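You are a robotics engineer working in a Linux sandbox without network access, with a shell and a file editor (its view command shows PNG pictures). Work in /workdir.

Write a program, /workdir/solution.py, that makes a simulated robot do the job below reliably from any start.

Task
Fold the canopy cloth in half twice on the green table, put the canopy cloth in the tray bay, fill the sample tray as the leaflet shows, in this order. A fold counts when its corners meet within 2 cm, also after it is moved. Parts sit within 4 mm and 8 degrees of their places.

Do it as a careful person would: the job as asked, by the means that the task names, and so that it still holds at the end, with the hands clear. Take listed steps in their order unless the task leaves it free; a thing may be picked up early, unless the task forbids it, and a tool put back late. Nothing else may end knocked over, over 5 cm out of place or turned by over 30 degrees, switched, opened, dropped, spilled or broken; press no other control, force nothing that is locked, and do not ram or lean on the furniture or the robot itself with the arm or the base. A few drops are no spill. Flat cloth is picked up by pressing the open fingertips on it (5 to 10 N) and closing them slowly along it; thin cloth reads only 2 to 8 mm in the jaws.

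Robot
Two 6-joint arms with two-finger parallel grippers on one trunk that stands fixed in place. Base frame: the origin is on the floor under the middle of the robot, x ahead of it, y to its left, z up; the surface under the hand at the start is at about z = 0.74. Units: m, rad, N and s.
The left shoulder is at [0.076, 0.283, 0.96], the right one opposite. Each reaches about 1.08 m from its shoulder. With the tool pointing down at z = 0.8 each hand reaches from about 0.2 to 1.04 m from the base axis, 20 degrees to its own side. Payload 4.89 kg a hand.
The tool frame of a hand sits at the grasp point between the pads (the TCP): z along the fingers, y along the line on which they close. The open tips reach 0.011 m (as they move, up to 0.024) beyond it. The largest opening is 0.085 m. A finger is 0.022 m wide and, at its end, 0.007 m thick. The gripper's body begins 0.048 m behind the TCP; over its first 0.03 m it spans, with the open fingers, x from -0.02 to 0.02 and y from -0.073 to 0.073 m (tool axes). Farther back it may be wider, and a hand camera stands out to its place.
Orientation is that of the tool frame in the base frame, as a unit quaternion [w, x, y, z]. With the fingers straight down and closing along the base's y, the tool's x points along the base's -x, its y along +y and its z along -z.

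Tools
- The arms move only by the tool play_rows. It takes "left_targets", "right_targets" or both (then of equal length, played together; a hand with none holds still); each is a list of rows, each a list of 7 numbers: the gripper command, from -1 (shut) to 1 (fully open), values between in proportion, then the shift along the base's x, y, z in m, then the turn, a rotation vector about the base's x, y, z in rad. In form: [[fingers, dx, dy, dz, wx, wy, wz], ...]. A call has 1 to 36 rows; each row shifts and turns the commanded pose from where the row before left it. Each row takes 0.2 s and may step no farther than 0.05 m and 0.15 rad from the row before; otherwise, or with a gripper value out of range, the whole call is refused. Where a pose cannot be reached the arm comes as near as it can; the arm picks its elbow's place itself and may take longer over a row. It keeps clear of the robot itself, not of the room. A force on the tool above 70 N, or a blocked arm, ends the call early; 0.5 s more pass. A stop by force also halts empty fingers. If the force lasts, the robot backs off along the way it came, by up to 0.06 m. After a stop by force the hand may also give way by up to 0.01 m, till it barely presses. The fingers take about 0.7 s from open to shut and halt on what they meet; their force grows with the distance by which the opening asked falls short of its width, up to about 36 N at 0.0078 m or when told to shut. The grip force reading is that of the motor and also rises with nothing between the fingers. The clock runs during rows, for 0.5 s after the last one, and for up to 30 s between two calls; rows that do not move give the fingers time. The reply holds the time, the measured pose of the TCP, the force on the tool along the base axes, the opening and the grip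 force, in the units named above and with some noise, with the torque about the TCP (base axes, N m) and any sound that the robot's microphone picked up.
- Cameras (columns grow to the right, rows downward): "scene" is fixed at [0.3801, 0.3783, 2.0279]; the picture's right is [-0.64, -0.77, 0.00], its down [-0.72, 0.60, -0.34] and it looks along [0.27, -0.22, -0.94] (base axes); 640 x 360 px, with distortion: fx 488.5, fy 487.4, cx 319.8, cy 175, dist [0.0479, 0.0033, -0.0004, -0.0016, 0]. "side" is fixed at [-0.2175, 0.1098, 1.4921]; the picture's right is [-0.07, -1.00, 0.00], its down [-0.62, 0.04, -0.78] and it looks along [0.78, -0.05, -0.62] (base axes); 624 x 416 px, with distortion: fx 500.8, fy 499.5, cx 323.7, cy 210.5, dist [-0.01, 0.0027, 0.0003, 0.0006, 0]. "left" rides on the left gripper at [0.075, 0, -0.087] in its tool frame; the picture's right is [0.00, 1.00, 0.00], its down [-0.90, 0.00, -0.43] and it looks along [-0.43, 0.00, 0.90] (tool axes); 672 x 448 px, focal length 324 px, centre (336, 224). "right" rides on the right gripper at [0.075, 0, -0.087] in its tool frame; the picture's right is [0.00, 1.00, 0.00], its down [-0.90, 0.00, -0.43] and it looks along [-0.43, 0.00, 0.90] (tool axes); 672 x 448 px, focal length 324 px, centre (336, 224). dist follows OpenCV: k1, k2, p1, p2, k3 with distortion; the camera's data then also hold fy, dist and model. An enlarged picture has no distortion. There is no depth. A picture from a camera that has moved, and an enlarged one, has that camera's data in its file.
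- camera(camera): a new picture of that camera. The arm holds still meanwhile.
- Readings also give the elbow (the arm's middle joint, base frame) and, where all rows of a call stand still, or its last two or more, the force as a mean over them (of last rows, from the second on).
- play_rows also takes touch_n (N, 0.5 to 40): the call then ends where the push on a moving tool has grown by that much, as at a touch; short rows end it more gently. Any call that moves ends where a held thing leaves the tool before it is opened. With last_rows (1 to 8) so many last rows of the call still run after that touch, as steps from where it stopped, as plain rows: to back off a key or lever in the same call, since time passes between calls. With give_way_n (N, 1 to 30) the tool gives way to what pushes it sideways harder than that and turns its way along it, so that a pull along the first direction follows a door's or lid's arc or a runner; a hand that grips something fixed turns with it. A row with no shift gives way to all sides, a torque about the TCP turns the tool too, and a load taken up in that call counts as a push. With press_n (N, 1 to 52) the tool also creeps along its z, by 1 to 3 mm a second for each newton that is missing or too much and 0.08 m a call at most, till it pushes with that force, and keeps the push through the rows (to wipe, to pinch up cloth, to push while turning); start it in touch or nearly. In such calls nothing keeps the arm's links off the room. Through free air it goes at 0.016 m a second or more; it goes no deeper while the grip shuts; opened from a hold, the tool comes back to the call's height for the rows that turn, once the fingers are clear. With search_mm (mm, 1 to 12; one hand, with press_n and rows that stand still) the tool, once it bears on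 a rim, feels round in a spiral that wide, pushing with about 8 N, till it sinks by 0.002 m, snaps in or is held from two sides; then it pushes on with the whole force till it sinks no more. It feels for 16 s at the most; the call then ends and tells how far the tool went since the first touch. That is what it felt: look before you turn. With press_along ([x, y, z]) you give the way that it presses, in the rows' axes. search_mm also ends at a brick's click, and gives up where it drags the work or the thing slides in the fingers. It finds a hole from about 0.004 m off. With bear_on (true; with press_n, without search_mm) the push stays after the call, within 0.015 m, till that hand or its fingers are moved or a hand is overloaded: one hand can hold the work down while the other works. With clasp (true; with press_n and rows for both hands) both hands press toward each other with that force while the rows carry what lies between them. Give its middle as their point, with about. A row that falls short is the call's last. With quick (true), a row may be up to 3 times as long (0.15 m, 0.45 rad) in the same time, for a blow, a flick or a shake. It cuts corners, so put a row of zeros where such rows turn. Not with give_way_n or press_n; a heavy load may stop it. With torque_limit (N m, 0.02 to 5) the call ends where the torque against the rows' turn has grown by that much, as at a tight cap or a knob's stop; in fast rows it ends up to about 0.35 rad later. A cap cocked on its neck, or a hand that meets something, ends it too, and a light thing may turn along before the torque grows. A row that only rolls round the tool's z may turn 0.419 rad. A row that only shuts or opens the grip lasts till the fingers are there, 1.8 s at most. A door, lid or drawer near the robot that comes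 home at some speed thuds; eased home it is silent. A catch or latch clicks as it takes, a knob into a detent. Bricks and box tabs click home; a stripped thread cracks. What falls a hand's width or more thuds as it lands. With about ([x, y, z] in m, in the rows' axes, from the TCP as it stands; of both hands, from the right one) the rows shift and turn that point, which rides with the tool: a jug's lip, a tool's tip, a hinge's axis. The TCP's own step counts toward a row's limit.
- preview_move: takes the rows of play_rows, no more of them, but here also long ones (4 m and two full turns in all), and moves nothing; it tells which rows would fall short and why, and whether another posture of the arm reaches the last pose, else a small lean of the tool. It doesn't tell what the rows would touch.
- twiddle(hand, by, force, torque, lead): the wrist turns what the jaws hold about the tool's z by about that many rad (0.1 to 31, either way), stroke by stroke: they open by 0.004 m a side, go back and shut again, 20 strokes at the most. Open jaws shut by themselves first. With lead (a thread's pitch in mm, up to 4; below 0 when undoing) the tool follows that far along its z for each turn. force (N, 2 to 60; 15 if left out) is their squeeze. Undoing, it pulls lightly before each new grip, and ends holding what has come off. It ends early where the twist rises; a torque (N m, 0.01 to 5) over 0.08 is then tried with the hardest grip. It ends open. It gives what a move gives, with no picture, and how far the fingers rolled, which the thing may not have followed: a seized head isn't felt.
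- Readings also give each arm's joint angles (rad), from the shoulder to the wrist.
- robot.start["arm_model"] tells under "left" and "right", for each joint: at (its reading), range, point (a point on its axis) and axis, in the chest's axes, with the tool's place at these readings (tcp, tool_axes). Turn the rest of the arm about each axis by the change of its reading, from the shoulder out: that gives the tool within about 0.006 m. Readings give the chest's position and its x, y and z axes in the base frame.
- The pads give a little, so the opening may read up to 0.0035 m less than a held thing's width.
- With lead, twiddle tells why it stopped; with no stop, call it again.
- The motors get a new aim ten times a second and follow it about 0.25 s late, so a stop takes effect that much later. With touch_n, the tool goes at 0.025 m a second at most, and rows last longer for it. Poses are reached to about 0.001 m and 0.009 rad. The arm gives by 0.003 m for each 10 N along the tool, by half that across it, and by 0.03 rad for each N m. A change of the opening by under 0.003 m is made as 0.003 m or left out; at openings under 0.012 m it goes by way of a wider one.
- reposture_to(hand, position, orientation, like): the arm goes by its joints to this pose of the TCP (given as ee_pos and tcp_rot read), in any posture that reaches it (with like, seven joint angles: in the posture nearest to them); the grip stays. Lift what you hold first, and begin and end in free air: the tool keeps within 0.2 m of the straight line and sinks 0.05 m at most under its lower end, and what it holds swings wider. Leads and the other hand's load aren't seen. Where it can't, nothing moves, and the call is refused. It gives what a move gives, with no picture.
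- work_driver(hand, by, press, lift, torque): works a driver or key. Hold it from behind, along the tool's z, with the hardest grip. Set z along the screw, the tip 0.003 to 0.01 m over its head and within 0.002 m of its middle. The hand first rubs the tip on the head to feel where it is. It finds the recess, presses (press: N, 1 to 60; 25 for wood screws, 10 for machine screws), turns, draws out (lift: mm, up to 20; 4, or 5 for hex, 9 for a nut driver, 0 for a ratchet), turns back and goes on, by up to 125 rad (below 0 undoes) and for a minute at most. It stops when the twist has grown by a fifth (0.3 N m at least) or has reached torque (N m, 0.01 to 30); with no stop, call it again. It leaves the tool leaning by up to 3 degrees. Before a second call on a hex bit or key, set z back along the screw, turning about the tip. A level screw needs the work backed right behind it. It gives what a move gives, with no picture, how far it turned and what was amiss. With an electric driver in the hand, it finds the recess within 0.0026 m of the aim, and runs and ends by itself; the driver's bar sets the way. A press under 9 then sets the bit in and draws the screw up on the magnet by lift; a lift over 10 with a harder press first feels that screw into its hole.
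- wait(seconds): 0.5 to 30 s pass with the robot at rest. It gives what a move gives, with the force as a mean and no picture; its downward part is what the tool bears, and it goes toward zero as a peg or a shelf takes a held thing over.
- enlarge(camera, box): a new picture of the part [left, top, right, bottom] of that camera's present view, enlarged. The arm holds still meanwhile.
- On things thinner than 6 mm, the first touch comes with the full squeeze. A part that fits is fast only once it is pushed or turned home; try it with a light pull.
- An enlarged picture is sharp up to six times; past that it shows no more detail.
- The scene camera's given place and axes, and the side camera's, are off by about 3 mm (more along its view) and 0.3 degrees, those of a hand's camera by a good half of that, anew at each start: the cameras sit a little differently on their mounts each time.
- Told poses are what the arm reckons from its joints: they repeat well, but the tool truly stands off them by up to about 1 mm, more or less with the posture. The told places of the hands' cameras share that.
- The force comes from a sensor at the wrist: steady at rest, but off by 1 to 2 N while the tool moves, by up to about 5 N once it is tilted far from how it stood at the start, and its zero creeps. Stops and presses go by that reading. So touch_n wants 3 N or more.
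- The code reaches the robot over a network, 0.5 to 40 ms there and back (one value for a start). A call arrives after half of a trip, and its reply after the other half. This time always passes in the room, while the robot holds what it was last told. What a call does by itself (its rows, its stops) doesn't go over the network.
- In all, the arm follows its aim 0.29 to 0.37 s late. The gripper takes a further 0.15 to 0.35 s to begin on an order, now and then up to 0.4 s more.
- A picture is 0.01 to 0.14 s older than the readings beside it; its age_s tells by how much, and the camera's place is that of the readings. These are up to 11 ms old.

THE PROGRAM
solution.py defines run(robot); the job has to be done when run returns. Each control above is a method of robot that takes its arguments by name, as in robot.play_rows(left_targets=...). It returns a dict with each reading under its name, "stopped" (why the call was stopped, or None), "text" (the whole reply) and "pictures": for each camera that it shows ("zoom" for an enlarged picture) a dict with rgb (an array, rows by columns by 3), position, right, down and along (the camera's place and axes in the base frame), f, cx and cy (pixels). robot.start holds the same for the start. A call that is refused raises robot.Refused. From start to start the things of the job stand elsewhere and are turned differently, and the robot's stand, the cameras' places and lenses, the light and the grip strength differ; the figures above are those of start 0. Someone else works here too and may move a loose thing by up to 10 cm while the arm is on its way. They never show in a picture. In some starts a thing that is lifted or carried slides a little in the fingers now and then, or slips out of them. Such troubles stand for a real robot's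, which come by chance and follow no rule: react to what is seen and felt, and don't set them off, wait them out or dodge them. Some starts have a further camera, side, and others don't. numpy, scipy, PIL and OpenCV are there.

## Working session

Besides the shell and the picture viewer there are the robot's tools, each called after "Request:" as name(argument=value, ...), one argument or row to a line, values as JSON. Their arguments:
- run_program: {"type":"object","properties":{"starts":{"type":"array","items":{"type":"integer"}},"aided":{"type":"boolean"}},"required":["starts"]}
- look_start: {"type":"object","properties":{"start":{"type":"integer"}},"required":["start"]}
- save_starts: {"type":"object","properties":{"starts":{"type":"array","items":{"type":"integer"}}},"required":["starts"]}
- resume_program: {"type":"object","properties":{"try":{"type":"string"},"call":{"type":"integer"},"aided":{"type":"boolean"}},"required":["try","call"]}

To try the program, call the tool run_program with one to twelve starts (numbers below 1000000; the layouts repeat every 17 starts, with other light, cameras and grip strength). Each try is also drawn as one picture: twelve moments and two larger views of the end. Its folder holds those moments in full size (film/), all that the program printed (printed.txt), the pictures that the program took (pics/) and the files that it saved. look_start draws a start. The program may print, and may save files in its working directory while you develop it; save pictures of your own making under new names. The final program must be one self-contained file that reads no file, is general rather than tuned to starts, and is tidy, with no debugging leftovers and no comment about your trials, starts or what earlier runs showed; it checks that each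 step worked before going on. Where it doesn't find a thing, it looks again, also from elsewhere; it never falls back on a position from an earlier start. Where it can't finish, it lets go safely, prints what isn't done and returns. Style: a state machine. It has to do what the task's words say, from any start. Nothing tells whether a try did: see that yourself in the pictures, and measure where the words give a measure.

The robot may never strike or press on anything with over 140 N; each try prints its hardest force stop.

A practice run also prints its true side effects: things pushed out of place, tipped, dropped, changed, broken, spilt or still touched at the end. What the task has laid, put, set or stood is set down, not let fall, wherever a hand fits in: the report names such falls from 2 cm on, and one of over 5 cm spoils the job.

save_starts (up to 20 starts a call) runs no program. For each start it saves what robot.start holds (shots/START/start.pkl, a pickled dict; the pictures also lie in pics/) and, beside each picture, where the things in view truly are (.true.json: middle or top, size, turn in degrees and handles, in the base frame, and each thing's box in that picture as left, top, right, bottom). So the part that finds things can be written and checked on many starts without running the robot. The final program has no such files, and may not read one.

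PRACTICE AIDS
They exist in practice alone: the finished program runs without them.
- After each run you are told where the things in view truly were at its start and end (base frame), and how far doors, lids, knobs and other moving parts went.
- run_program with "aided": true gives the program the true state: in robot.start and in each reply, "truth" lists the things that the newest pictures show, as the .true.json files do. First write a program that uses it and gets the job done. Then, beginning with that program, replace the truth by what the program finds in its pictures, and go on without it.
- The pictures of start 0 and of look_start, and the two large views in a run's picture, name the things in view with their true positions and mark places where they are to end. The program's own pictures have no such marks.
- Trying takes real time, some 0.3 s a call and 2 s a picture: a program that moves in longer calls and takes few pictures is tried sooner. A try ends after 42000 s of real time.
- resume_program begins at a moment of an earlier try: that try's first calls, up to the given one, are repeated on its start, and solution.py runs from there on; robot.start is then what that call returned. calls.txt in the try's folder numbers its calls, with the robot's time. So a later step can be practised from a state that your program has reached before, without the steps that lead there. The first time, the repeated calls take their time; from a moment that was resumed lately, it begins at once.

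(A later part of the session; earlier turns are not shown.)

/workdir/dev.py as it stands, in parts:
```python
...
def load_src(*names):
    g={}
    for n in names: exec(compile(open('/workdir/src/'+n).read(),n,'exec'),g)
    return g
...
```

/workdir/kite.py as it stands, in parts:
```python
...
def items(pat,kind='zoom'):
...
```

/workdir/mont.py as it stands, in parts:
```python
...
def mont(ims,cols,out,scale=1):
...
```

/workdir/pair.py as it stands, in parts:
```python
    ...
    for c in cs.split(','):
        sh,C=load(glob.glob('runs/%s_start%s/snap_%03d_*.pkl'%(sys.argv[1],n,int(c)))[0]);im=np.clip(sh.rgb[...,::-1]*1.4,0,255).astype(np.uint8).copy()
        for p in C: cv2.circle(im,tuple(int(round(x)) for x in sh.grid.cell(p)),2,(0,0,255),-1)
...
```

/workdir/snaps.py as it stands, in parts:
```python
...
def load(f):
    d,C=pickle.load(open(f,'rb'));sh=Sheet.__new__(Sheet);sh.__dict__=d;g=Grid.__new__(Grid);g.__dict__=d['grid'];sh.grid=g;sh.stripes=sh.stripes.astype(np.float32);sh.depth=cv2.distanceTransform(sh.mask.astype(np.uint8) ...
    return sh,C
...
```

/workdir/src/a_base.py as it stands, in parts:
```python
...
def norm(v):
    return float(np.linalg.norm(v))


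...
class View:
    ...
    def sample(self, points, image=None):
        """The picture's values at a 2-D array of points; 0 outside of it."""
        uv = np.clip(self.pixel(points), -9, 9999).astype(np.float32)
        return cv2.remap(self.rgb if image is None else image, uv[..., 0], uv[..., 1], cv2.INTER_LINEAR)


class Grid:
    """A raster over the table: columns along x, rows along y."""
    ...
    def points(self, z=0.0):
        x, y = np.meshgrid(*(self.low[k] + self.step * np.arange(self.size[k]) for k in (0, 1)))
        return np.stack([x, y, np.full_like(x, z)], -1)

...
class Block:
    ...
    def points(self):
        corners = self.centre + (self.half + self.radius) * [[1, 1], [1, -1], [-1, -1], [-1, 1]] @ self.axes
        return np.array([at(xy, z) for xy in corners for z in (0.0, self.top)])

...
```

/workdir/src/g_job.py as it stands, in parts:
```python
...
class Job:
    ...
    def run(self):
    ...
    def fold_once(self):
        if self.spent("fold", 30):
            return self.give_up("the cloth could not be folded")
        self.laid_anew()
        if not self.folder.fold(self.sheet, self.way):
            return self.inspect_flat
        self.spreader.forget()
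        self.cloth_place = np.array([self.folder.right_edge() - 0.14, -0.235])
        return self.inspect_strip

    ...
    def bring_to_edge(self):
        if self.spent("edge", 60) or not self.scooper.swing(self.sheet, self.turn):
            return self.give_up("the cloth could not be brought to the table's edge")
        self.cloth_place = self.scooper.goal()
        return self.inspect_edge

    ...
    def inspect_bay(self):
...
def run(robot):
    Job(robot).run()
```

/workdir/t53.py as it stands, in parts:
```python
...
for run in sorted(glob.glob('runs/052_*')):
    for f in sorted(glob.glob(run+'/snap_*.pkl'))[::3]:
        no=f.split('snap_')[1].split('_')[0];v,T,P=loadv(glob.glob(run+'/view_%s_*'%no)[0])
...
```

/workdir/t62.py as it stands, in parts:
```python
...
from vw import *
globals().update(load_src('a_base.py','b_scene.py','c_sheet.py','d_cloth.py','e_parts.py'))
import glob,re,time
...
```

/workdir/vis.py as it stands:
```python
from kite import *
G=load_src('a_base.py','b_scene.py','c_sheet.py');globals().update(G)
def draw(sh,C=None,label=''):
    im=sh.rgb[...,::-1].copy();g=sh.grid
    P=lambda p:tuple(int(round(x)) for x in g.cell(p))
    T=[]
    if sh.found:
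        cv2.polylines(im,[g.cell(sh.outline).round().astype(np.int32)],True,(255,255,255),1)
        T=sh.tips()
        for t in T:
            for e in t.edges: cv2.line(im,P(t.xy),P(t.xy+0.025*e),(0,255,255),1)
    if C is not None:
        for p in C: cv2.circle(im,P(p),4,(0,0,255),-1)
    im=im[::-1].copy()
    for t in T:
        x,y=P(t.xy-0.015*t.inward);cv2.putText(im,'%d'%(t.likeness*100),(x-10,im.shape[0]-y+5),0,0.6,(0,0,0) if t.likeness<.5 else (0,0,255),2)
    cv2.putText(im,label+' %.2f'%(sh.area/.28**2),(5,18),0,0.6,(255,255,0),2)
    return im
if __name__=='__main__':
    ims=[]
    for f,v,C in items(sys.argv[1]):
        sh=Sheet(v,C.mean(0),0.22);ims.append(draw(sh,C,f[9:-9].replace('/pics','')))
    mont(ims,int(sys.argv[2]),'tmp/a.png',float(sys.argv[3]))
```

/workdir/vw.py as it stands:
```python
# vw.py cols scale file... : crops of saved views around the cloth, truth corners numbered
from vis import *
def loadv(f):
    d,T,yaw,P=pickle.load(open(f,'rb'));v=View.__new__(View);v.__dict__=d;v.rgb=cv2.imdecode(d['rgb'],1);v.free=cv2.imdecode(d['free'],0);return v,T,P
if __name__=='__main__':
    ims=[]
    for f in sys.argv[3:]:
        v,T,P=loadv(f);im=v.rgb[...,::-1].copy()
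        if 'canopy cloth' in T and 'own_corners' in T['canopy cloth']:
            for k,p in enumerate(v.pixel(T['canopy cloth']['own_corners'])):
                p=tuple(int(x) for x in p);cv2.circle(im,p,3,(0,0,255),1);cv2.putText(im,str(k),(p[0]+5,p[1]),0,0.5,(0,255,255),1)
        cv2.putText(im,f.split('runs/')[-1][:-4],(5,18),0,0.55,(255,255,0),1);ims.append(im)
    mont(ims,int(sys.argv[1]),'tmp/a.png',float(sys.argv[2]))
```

```bash
cd /workdir; cat > res.py <<'EOF'
import numpy as np
E={942:[[0.741, 0.105, 0.755], [0.746, 0.109, 0.754], [0.747, 0.111, 0.755], [0.728, 0.102, 0.749]],
943:[[0.751, 0.116, 0.749], [0.747, 0.114, 0.75], [0.738, 0.116, 0.749], [0.741, 0.111, 0.75]],
944:[[0.737, 0.113, 0.757], [0.735, 0.117, 0.748], [0.733, 0.115, 0.746], [0.744, 0.118, 0.754]],
945:[[0.838, -0.056, 0.753], [0.869, -0.074, 0.748], [0.844, -0.04, 0.751], [0.84, -0.047, 0.751]],
946:[[0.85, 0.006, 0.75], [0.848, 0.002, 0.75], [0.845, 0.002, 0.747], [0.846, 0.001, 0.75]],
947:[[0.842, -0.101, 0.758], [0.846, -0.095, 0.746], [0.845, -0.097, 0.746], [0.842, -0.093, 0.749]],
948:[[0.838, -0.06, 0.752], [0.846, -0.039, 0.753], [0.851, -0.037, 0.753], [0.839, -0.052, 0.746]],
949:[[0.741, 0.115, 0.746], [0.742, 0.115, 0.75], [0.744, 0.116, 0.749], [0.752, 0.114, 0.751]],
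950:[[0.754, 0.112, 0.746], [0.743, 0.113, 0.749], [0.741, 0.113, 0.747], [0.738, 0.114, 0.75]],
951:[[0.732, 0.111, 0.755], [0.743, 0.095, 0.75], [0.74, 0.11, 0.746], [0.743, 0.115, 0.754]],
952:[[0.731, 0.11, 0.753], [0.741, 0.113, 0.755], [0.741, 0.113, 0.746], [0.743, 0.111, 0.759]],
953:[[0.743, 0.109, 0.755], [0.739, 0.113, 0.746], [0.738, 0.112, 0.747], [0.741, 0.109, 0.754]]}
if __name__=='__main__':
  for k,C in E.items():
    C=np.array(C);D=np.linalg.norm(C[:,None]-C,axis=-1);print(k,round(D.max()*1000),'adjacent',[round(D[i,(i+1)%4]*1000) for i in range(4)])
EOF
python res.py; python - <<'EOF'
import glob,subprocess
fs=[]
for s in range(942,954):
    n=sorted(glob.glob('/workdir/runs/059_start%d/snap_*inspect_bay.pkl'%s),key=lambda f:int(f.split('snap_')[1].split('_')[0]))[-1].split('snap_')[1].split('_')[0]
    fs+=glob.glob('/workdir/runs/059_start%d/view_%s_*.pkl'%(s,n))
subprocess.run(['python','vw.py','4','0.72']+fs,cwd='/workdir')
EOF
```

```text
942 22 adjacent [6, 2, 22, 15]
943 13 adjacent [5, 9, 6, 11]
944 14 adjacent [10, 3, 14, 9]
945 42 adjacent [36, 42, 8, 9]
946 7 adjacent [4, 4, 3, 6]
947 14 adjacent [14, 2, 6, 12]
948 26 adjacent [22, 5, 20, 10]
949 12 adjacent [4, 2, 8, 12]
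950 17 adjacent [11, 3, 4, 17]
951 20 adjacent [20, 16, 10, 12]
952 13 adjacent [11, 9, 13, 13]
953 11 adjacent [11, 2, 8, 2]
```

View /workdir/tmp/a.png

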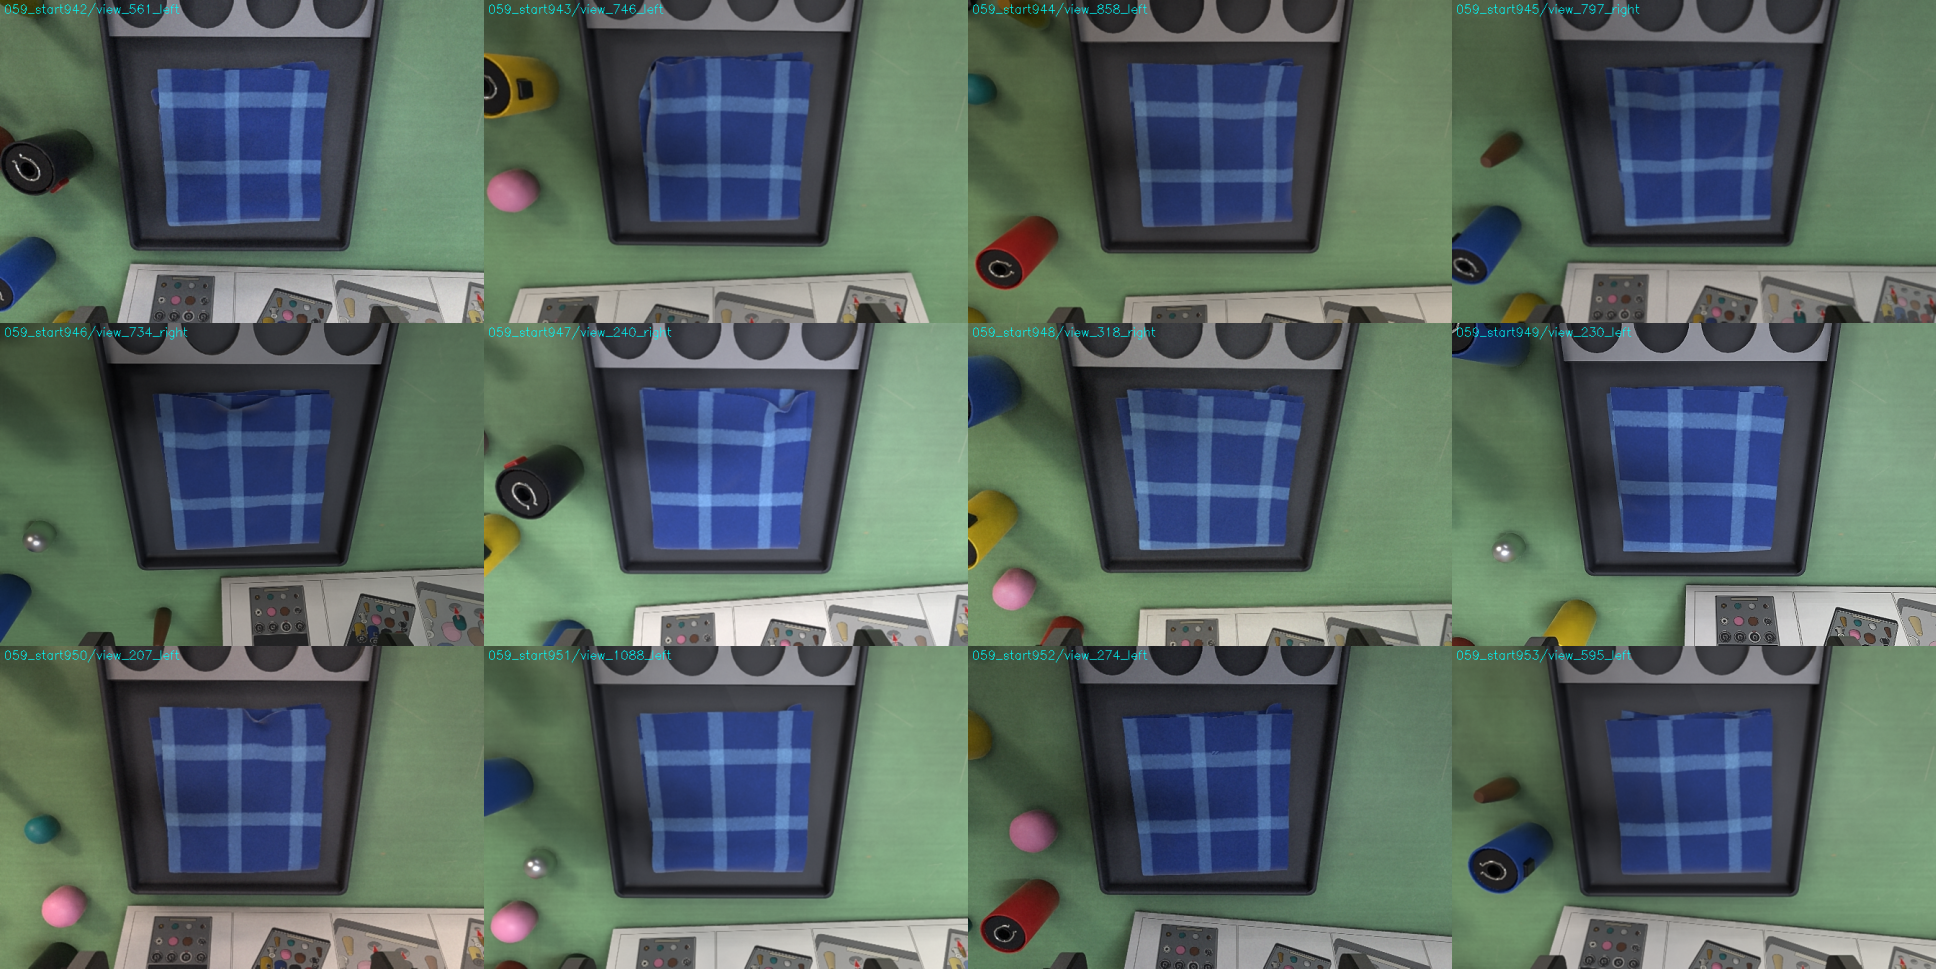

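```bash
cd /workdir; ls runs/059_start942 | grep -v -E "^(view|snap)_"; cat > st.py <<'EOF'
# st.py RUN starts... : last flat/strip/edge/packet/edge/bay views, rectified
from vw import *
import glob
globals().update(load_src('a_base.py','b_scene.py','c_sheet.py'))
ims=[]
for s in sys.argv[2:]:
    run='runs/%s_start%s'%(sys.argv[1],s)
    S=sorted(glob.glob(run+'/snap_*.pkl'),key=lambda f:int(f.split('snap_')[1].split('_')[0]))
    i=max(k for k,f in enumerate(S) if 'inspect_strip' in f);S=S[i-1:]
    e=[f for f in S if 'inspect_edge' in f];pk=[f for f in S if 'pat_packet.pkl' in f][0]
    for f in (S[0],S[1],pk,e[-1],[f for f in S if 'inspect_bay' in f][0]):
        n=f.split('snap_')[1].split('_')[0];v=loadv(glob.glob(run+'/view_%s_*.pkl'%n)[0])[0];d=pickle.load(open(f,'rb'))[0]
        o=d['outline'];c=(o.min(0)+o.max(0))/2;r=np.ptp(o,axis=0).max()/2+.012;G=Grid(c-r,c+r,2*r/380)
        im=np.uint8(v.sample(G.points(.004),v.rgb.astype(np.float32)))[::-1,:,::-1][:378,:378];im=np.uint8(255*(im/255)**.75).copy();cv2.putText(im,s+' '+n,(5,15),0,.5,(0,255,255),1);ims.append(im)
mont(ims,5,'tmp/a.png',1)
EOF
python st.py 059 942 945 948 951
```

```text
calls.txt
end.txt
film
film.png
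notes.txt
pics
printed.txt
solution.py
```

View /workdir/tmp/a.png

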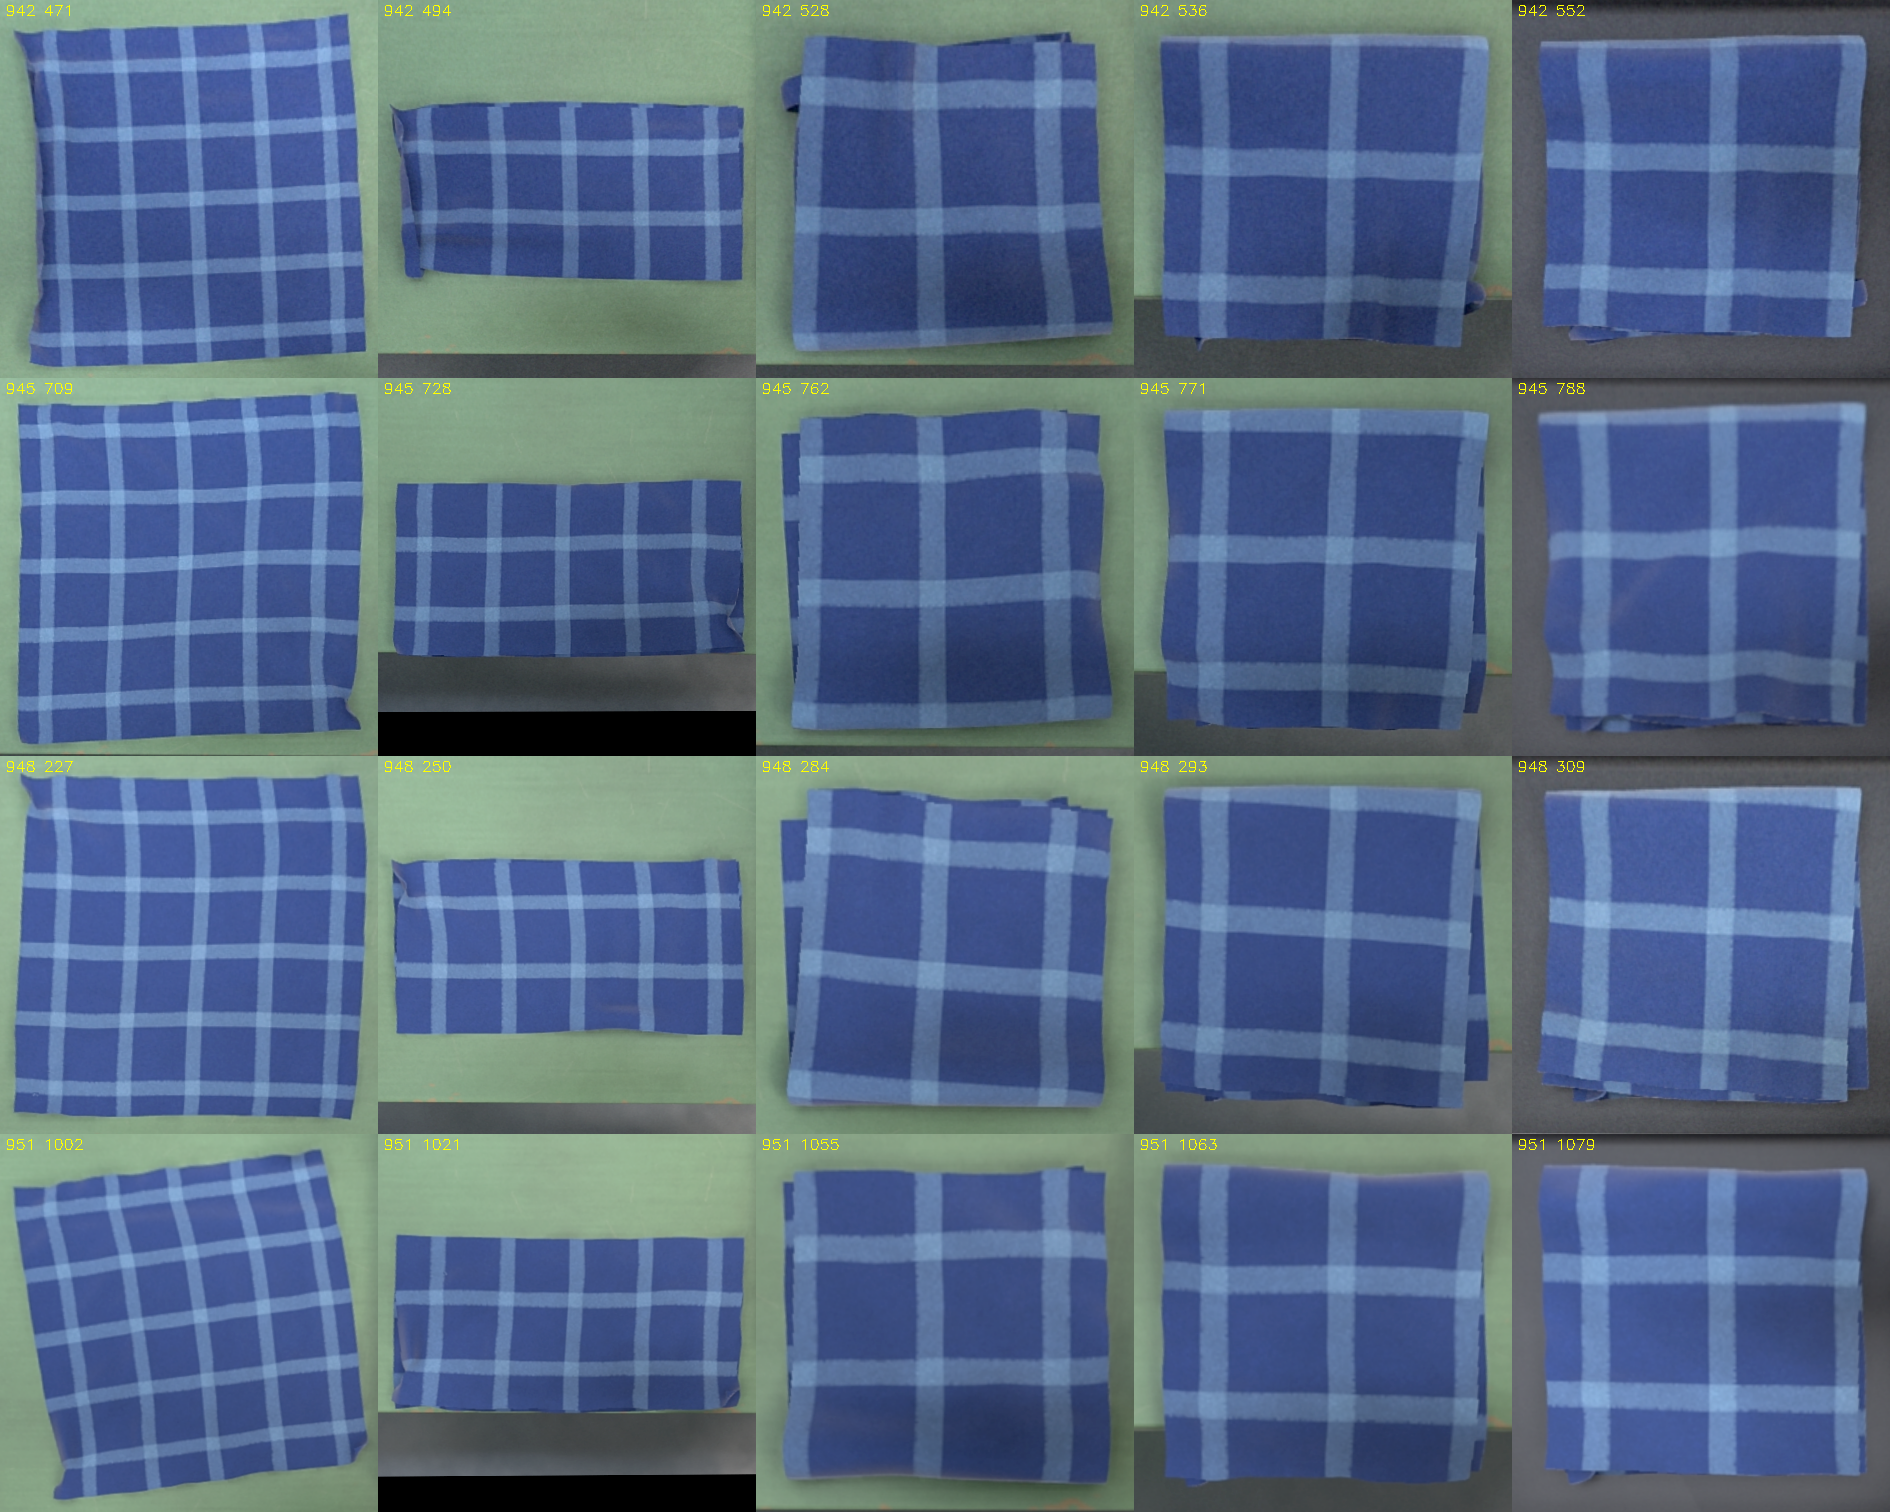

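```bash
cd /workdir; wc -l src/*.py; cat src/g_job.py
```

```text
   492 src/a_base.py
   261 src/b_scene.py
   214 src/c_sheet.py
   772 src/d_cloth.py
   148 src/dbg.py
   326 src/e_parts.py
   396 src/f_fill.py
   458 src/g_job.py
    12 src/x_bias.py
    37 src/x_carry.py
     2 src/x_cloth.py
    17 src/x_drop.py
    47 src/x_exp.py
    39 src/x_exp38.py
    31 src/x_exp44.py
    14 src/x_exp45.py
    26 src/x_exp48.py
    22 src/x_exp53.py
     4 src/x_exp54.py
    10 src/x_look.py
     9 src/x_parts.py
    73 src/x_pinch.py
     2 src/x_res.py
    21 src/x_spread.py
  3433 total


# ---------------------------------------------------------------- the job

class Job:
    """The state machine: each state does one step, checks it and returns the next state."""

    OVERVIEW = (121, 0, 551, 287)

    def __init__(self, robot):
        self.rig = Rig(robot)
        self.tray = Tray()
        self.spreader = Spreader(self.rig, self.tray)
        self.smoother = Smoother(self.rig, self.tray)
        self.folder = Folder(self.rig, self.tray)
        self.scooper = Scooper(self.rig, self.tray)
        self.filler = Filler(self.rig, self.tray)
        self.part, self.move = self.filler.parts[0], None
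        self.sheet = self.way = self.at_edge = None
        self.turn = 0.0
        self.cloth_place = np.array([-0.06, -0.13])
        self.remedies = ((self.smoother.ease_out, 0.0065), (self.smoother.stretch_out, 0.0085),
                         (self.smoother.brush_out, 0.0095), (self.smoother.pat_out, 0.0065))
        self.due, self.treated, self.skews = [], collections.Counter(), []
        self.free_corners = []
        self.folded = self.in_bay = False
        self.tray_seen = True
        self.tries = collections.Counter()
        self.resume = self.reason = None

    def run(self):
        state = self.find_work_place
        while state:
            try:
                state = state()
            except Exception as error:
                self.reason = f"the step {state.__name__} failed ({error})"
                state = self.recover if self.resume and not self.spent("recover", 6) else None
        self.report()

    def spent(self, step, most):
        """Counts a try at this step; True once there have been too many."""
        self.tries[step] += 1
        return self.tries[step] > most

    def give_up(self, reason):
        self.reason = reason
        return self.finish

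    # -- the work place

    def find_work_place(self):
        rig = self.rig
        views = [View(rig.robot.start["pictures"]["scene"], rig.frame)]
        frame = find_table(views)
        if frame is None:
            rig.move({hand: [rig.pose(hand).moved(0.15 * UP)] for hand in HANDS})
            frame = find_table([rig.view(camera) for camera in rig.robot.start["pictures"]])
        if frame is None:
            self.reason = "the green table was not found"
            return None
        rig.frame = frame
        rig.blocks["table"] = Block((0, 0), TABLE, 0.0)
        rig.blocks["parts"] = Block((0.475, 0.0), (0.26, 0.66), 0.08)
        rig.move({hand: [rig.pose(hand).moved(max(0.32 - rig.pose(hand).p[2], 0) * UP)] for hand in HANDS})
        return self.find_front

    def fit_frame(self, target, distance):
        """Looks at the table there and sets the frame by those of its edges that show; False if none does."""
        rig = self.rig
        rig.make_way("left", rig.facing("left", at(target, 0), distance, np.pi / 2), JAW_MAX)
        error = table_error(rig.view("left"))
        if error:
            rig.frame = Frame(rig.frame.to_base(error.origin), rig.frame.yaw + error.yaw)
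        return bool(error)

    def find_front(self):
        self.resume = self.find_front
        if any(self.fit_frame((x, FRONT + 0.065), 0.35) for x in (0.0, -0.15, 0.15)):
            return self.find_tray
        return self.give_up("the table's front edge was not found")

    def find_tray(self):
        rig, self.resume = self.rig, self.find_tray
        for target in ((0.1, -0.08), (0.25, -0.12), (-0.1, -0.1)):
            self.fit_frame(target, 0.62)
            view = rig.view("left")
            leaflet = Leaflet.search(view)
            if leaflet and self.tray.search(view):
                rig.blocks["leaflet"] = leaflet
                return self.calibrate
        return self.give_up("the sample tray and its leaflet were not found")

    def calibrate(self):
        """Finds how each hand's camera sits on its mount, from pictures of the sockets from several sides."""
        rig = self.rig
        for hand in HANDS:
            target, views = self.tray.place([0.0, -0.085], PLATE), []
            for turn, distance in ((-1.2, 0.42), (-1.2, 0.24), (0.0, 0.24), (1.2, 0.24)):
                rig.make_way(hand, rig.facing(hand, target, distance, rig.bearing(hand, target) + turn), JAW_MAX)
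                views.append(rig.view(hand))
            error = self.tray.calibrate(views)
            if error is None:
                return self.give_up("the sockets did not show clearly") if self.spent("calibrate", 2) else self.find_tray
            rig.mounts[hand] += error
        rig.blocks["tray"] = self.tray.block()
        return self.inspect_flat

    def track_tray(self, view):
        """Brings the tray's place up to date; False if the view does not show it."""
        found = self.tray.follow(view, (0.008, 0.004, 0.002)) or self.tray.search(view)
        self.rig.blocks["tray"] = self.tray.block()
        return found

    def see_tray(self, hand):
        """Looks at the tray, from farther off if need be; False if it is not found."""
        rig = self.rig
        for distance in (0.35, 0.6):
            rig.make_way(hand, rig.facing(hand, self.tray.place([0.0, -0.06]), distance), JAW_MAX)
            if self.track_tray(rig.view(hand)):
                return True
        return False

    # -- the cloth

    def see_cloth(self, distance=0.6, hand="left"):
        """Looks at the cloth from over it, from elsewhere if need be; False if it is not found."""
        rig = self.rig
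        places = [self.cloth_place, (-0.05, -0.15), (0.2, -0.1), (-0.3, -0.1)]
        for _ in range(6):
            if not places:
                break
            place = places.pop(0)
            rig.make_way(hand, rig.facing(hand, at(place, 0), distance, np.pi / 2), JAW_MAX)
            view = rig.view(hand, self.OVERVIEW)
            if distance >= 0.6 and view.shows(self.tray.place([0.0, -0.085])):
                self.track_tray(view)
            self.sheet = Sheet(view, place, 0.28, self.tray)
            if self.sheet.found:
                self.cloth_place = self.sheet.middle
                if self.sheet.whole or norm(self.sheet.middle - place) < 0.01 and distance >= 0.6:
                    return True
                places.insert(0, self.sheet.middle)
            distance = 0.6
        return self.sheet.found

    def inspect_flat(self):
        self.resume, self.folded = self.inspect_flat, False
        if not self.see_cloth():
            return self.give_up("the cloth was not found")
        sheet = self.sheet
        if not sheet.open or self.spreader.slid:
            return self.spread
        flaws = sheet.flaws()
        if flaws.max() > 0.04 and not self.spreader.stalled:
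            return self.spread
        if not self.folder.in_place(sheet):
            return self.centre
        self.due = [(step, k) for step, (_, least) in enumerate(self.remedies)
                    for k, flaw in enumerate(flaws) if step >= self.treated[k] and flaw > least]
        if self.due:
            return self.smooth
        if flaws.max() > 0.0095 + 0.001 * self.tries["turn over"]:
            return self.turn_over
        if not sheet.measures(SIDE, SIDE, 0.02):
            return self.spread
        return self.square_up if abs(self.skew()) > 0.005 and len(self.skews) < 3 else self.choose_fold

    def skew(self):
        """The skew that the cloth will have once it is lifted, when part of what was pulled out of it springs back."""
        return self.sheet.skew() + np.clip(0.35 * sum(self.skews[:1]), -0.008, 0.008)

    def laid_anew(self):
        self.treated, self.skews = collections.Counter(), []

    def spread(self):
        place = None if self.spent("spread", 240) else self.spreader.advance(self.sheet)
        if place is None:
            return self.give_up("the cloth could not be spread out")
        self.laid_anew()
        self.cloth_place = place
        return self.inspect_flat

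    def centre(self):
        self.treated["slides"] += 1
        if self.treated["slides"] > 5 or not self.folder.centre(self.sheet):
            return self.spread
        self.cloth_place = self.rig.tip("left")[:2]
        return self.inspect_flat

    def smooth(self):
        step, corner = self.due[0]
        self.remedies[step][0](self.sheet, corner)
        self.treated[corner] = step + 1
        return self.inspect_flat

    def square_up(self):
        self.skews.append(self.skew())
        self.smoother.square_up(self.sheet, self.skews[-1])
        return self.inspect_flat

    def turn_over(self):
        """Brings what is tucked under to the top: the longer part is folded under, and its corners are spread next."""
        if not self.folder.grips(self.sheet, Folder.UNEVEN):
            return self.centre
        if self.spent("turn over", 20):
            return self.give_up("the cloth could not be laid flat")
        if not self.folder.fold(self.sheet, Folder.NEAR_UNDER, Folder.UNEVEN) or not self.see_cloth():
            return self.inspect_flat
        self.spreader.unfold(self.sheet)
        return self.spread

    def choose_fold(self):
        """The corner that ends on top of the packet has nothing to hold it down, so it must lie flat by itself."""
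        for corner, *plan in ((3, Folder.FAR_UNDER, [0, 1], np.pi / 2), (1, Folder.NEAR_UNDER, [2, 3], -np.pi / 2)):
            if self.folder.corner_height(self.sheet, corner) < 0.0045 + 0.001 * self.tries["turn over"]:
                self.way, self.free_corners, self.turn = plan
                return self.fold_once
        return self.turn_over

    def fold_once(self):
        if self.spent("fold", 30):
            return self.give_up("the cloth could not be folded")
        self.laid_anew()
        if not self.folder.fold(self.sheet, self.way):
            return self.inspect_flat
        self.spreader.forget()
        self.cloth_place = np.array([self.folder.right_edge() - 0.14, -0.235])
        return self.inspect_strip

    def inspect_strip(self):
        if not self.see_cloth(0.45) or not self.sheet.measures(SIDE, SIDE / 2, 0.018):
            return self.inspect_flat
        if not self.corners_meet(0.01):
            return self.undo_fold
        self.scooper.choose_place(self.scooper.fold_place(), self.sheet.sides()[[0, 2]].mean())
        self.at_edge = self.fold_again
        return self.bring_to_edge

    def corners_meet(self, slack):
        return max(self.sheet.bluntness(k) for k in self.free_corners) < slack + 0.001 * max(self.tries["undo"] - 2, 0)

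    def undo_fold(self):
        self.tries["undo"] += 1
        self.spreader.peel_next(self.sheet.corners()[self.free_corners])
        self.folded = False
        return self.spread

    def bring_to_edge(self):
        if self.spent("edge", 60) or not self.scooper.swing(self.sheet, self.turn):
            return self.give_up("the cloth could not be brought to the table's edge")
        self.cloth_place = self.scooper.goal()
        return self.inspect_edge

    def measure_edge(self):
        self.scooper.choose_place(self.scooper.x, self.scooper.depth)
        return self.inspect_edge

    def inspect_edge(self):
        if not self.see_cloth(0.2 + 1.07 * self.scooper.depth):
            return self.inspect_flat
        if norm(self.sheet.middle - self.scooper.goal()) < 0.04:
            self.turn = 0.0
        return self.at_edge if self.scooper.in_place(self.sheet) else self.bring_to_edge

    def fold_again(self):
        if self.spent("fold", 30):
            return self.give_up("the cloth could not be folded a second time")
        if not self.scooper.fold(self.sheet):
            return self.measure_edge
        self.cloth_place = np.array([self.scooper.x, -0.26])
        return self.inspect_packet

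    def inspect_packet(self):
        if not self.see_cloth(0.35):
            return self.inspect_flat
        if self.sheet.measures(SIDE / 2, SIDE, 0.025):
            return self.inspect_edge
        return self.pat_packet if self.sheet.measures(SIDE / 2, SIDE / 2, 0.025) else self.inspect_flat

    def pat_packet(self):
        self.smoother.pat_packet(self.sheet)
        self.free_corners = [2]
        if not self.see_cloth(0.35):
            return self.inspect_flat
        self.folded = self.sheet.measures(SIDE / 2, SIDE / 2, 0.015) and self.corners_meet(0.007)
        if not self.folded:
            return self.undo_fold
        self.scooper.choose_place(min(self.scooper.right_edge() - 0.08, 0.0), self.sheet.sides()[[1, 3]].mean())
        self.turn, self.at_edge = np.pi, self.stow
        return self.bring_to_edge

    def stow(self):
        if self.spent("stow", 10):
            return self.give_up("the cloth could not be put in the bay")
        if not self.see_tray(self.scooper.carrier()):
            return self.give_up("the sample tray was not found again")
        if not self.scooper.stow(self.sheet):
            return self.measure_edge
        self.cloth_place, self.free_corners = self.tray.place(BAY)[:2], [0]
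        return self.inspect_bay

    def inspect_bay(self):
        hand = self.scooper.carrier()
        self.see_tray(hand)
        if not self.see_cloth(0.35, hand) or not self.sheet.measures(SIDE / 2, SIDE / 2, 0.03):
            return self.inspect_flat
        if self.sheet.bluntness(0) > 0.005 and not self.treated["pats"]:
            return self.pat_in_bay
        corners = self.tray.frame.from_base([at(xy, 0) for xy in self.sheet.corners()])
        self.folded = self.sheet.measures(SIDE / 2 + 0.004, SIDE / 2 + 0.004, 0.013) and self.corners_meet(0.009)
        self.in_bay = self.folded and inside(corners, BAY_SIZE + 0.02, BAY).all()
        return self.survey if self.in_bay else self.undo_fold

    def pat_in_bay(self):
        self.treated["pats"] += 1
        self.smoother.pat_in_bay(self.scooper.carrier(), self.sheet)
        return self.inspect_bay

    # -- the parts

    def survey(self):
        """Finds the loose parts; after the first time it looks over the tray and the rest of the table too."""
        rig, filler, again = self.rig, self.filler, self.spent("survey", 1)
        self.resume = self.lose_track
        rig.make_way("right", rig.pose("right"))
        views = filler.survey([(0.45, 0.14), (0.45, -0.08), (0.45, -0.29)])
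        if again:
            views += filler.survey([(0.2, -0.25), (0.2, -0.05), (-0.03, -0.17)])
            any(filler.see_tray(view, afresh=True) for view in views[3:])
        find_parts(filler.parts, views, self.tray, [rig.blocks["leaflet"]])
        filler.note_places()
        return self.next_part

    def next_part(self):
        part = self.part = next((part for part in self.filler.parts if not part.seated), None)
        if part is None:
            return self.finish
        if self.spent(part.name, 10):
            return self.give_up(f"the {part.name} and the parts after it are not in the tray")
        if part.foot is None:
            return self.survey
        return self.examine_part if part.doubtful else self.sight_part

    def lose_track(self):
        self.part.doubtful = True
        return self.survey

    def sight_part(self):
        filler, part = self.filler, self.part
        self.move = filler.planner.move(part)
        for _ in range(2):
            seen_from = self.move
            if seen_from is None or not filler.sight(part, seen_from.start):
                return self.lose_track
            if filler.crowded(part) and not self.spent(f"crowded {part.name}", 1):
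                return self.survey
            self.move = filler.planner.move(part)
            if self.move and abs(wrap(self.move.start.yaw - seen_from.start.yaw)) < 0.3:
                break
        return self.pick_part

    def examine_part(self):
        filler, part, spot = self.filler, self.part, self.part.middle()
        if not filler.examine(part):
            part.not_at.append(spot)
            return self.lose_track
        part.doubtful = False
        if filler.is_home(part):
            return self.count_part
        self.move = filler.planner.move(part)
        return self.pick_part

    def pick_part(self):
        if self.move is None:
            return self.lose_track
        if self.filler.pick(self.part, self.move.start):
            return self.carry_part
        return self.release_part

    def carry_part(self):
        if self.filler.carry(self.part, self.move):
            return self.seat_part if self.move.seats else self.set_part_down
        if self.filler.holds(self.move.end) and not self.spent(f"stopped {self.part.name}", 2):
            return self.carry_part
        return self.release_part

    def release_part(self):
        self.filler.release(self.move.start)
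        return self.lose_track

    def set_part_down(self):
        self.part.doubtful = not self.part.upright()
        self.filler.lower(self.move)
        self.filler.let_go(self.move.end)
        self.part.take_pose(self.move.goal)
        return self.next_part if self.tray_seen else self.survey

    def seat_part(self):
        filler, part, move, before = self.filler, self.part, self.move, self.tray.frame
        part.foot = move.goal.foot + self.rig.pose("right").p - move.end.on(move.goal).p
        self.tray_seen = filler.see_tray(self.rig.view("right")) or self.spent(f"tray for {part.name}", 1)
        end = move.end._replace(yaw=move.end.yaw + wrap(self.tray.frame.yaw - before.yaw))
        self.move = move._replace(end=end, goal=filler.planner.home(part))
        if self.tray_seen and filler.insert(self.move, 0.0017 if self.tries[f"insert {part.name}"] % 2 else 0.001):
            filler.let_go(end)
            return self.check_seat
        self.tries[f"insert {part.name}"] += 1
        aside = filler.holds(end) and filler.planner.aside(part, self.move)
        self.move = aside or self.move
        return self.carry_part if aside else self.release_part

    def check_seat(self):
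        filler, part = self.filler, self.part
        part.take_pose(self.move.goal)
        shown = filler.sight(part, self.move.end)
        filler.see_tray(filler.wide)
        may_lean_unseen = part.kind in (KINDS["runner"], KINDS["ferrule"])
        return self.count_part if shown and filler.is_home(part) and not may_lean_unseen else self.examine_part

    def count_part(self):
        self.part.seated = True
        self.tray.open.discard(self.part.socket)
        self.filler.note_places()
        return self.next_part

    # -- the end

    def free_hands(self):
        """Sets down what a hand may still hold, and draws both hands up."""
        rig = self.rig
        for hand in HANDS:
            if rig.width(hand) > rig.jaws[hand] + (0.004 if rig.jaws[hand] else 0.0006):
                rig.go(hand, rig.pose(hand).moved(-(rig.tip(hand)[2] + 0.005) * UP), touch_n=4)
                rig.set_jaws({hand: max(rig.width(hand) + 0.009, 0.025)})
            if rig.tip(hand)[2] < 0.1:
                rig.go(hand, rig.pose(hand).moved(0.1 * UP), speed=0.08)

    def recover(self):
        """After a refused call or another fault, the job goes on from a new look."""
        self.free_hands()
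        self.spreader.forget()
        return self.resume if self.tries["recover"] < 5 else self.finish

    def finish(self):
        self.resume = self.finish
        self.free_hands()
        self.rig.move({hand: [self.rig.rest(hand)] for hand in HANDS})

    def report(self):
        steps = [("fold the cloth in half twice", self.folded), ("put the cloth in the tray bay", self.in_bay)]
        steps += [(f"set the {part.name} in its socket", part.seated) for part in self.filler.parts]
        undone = [step for step, done in steps if not done]
        print(f"Stopped, as {self.reason}. Not done: {'; '.join(undone)}." if undone else "All steps are done.")


def run(robot):
    Job(robot).run()
```

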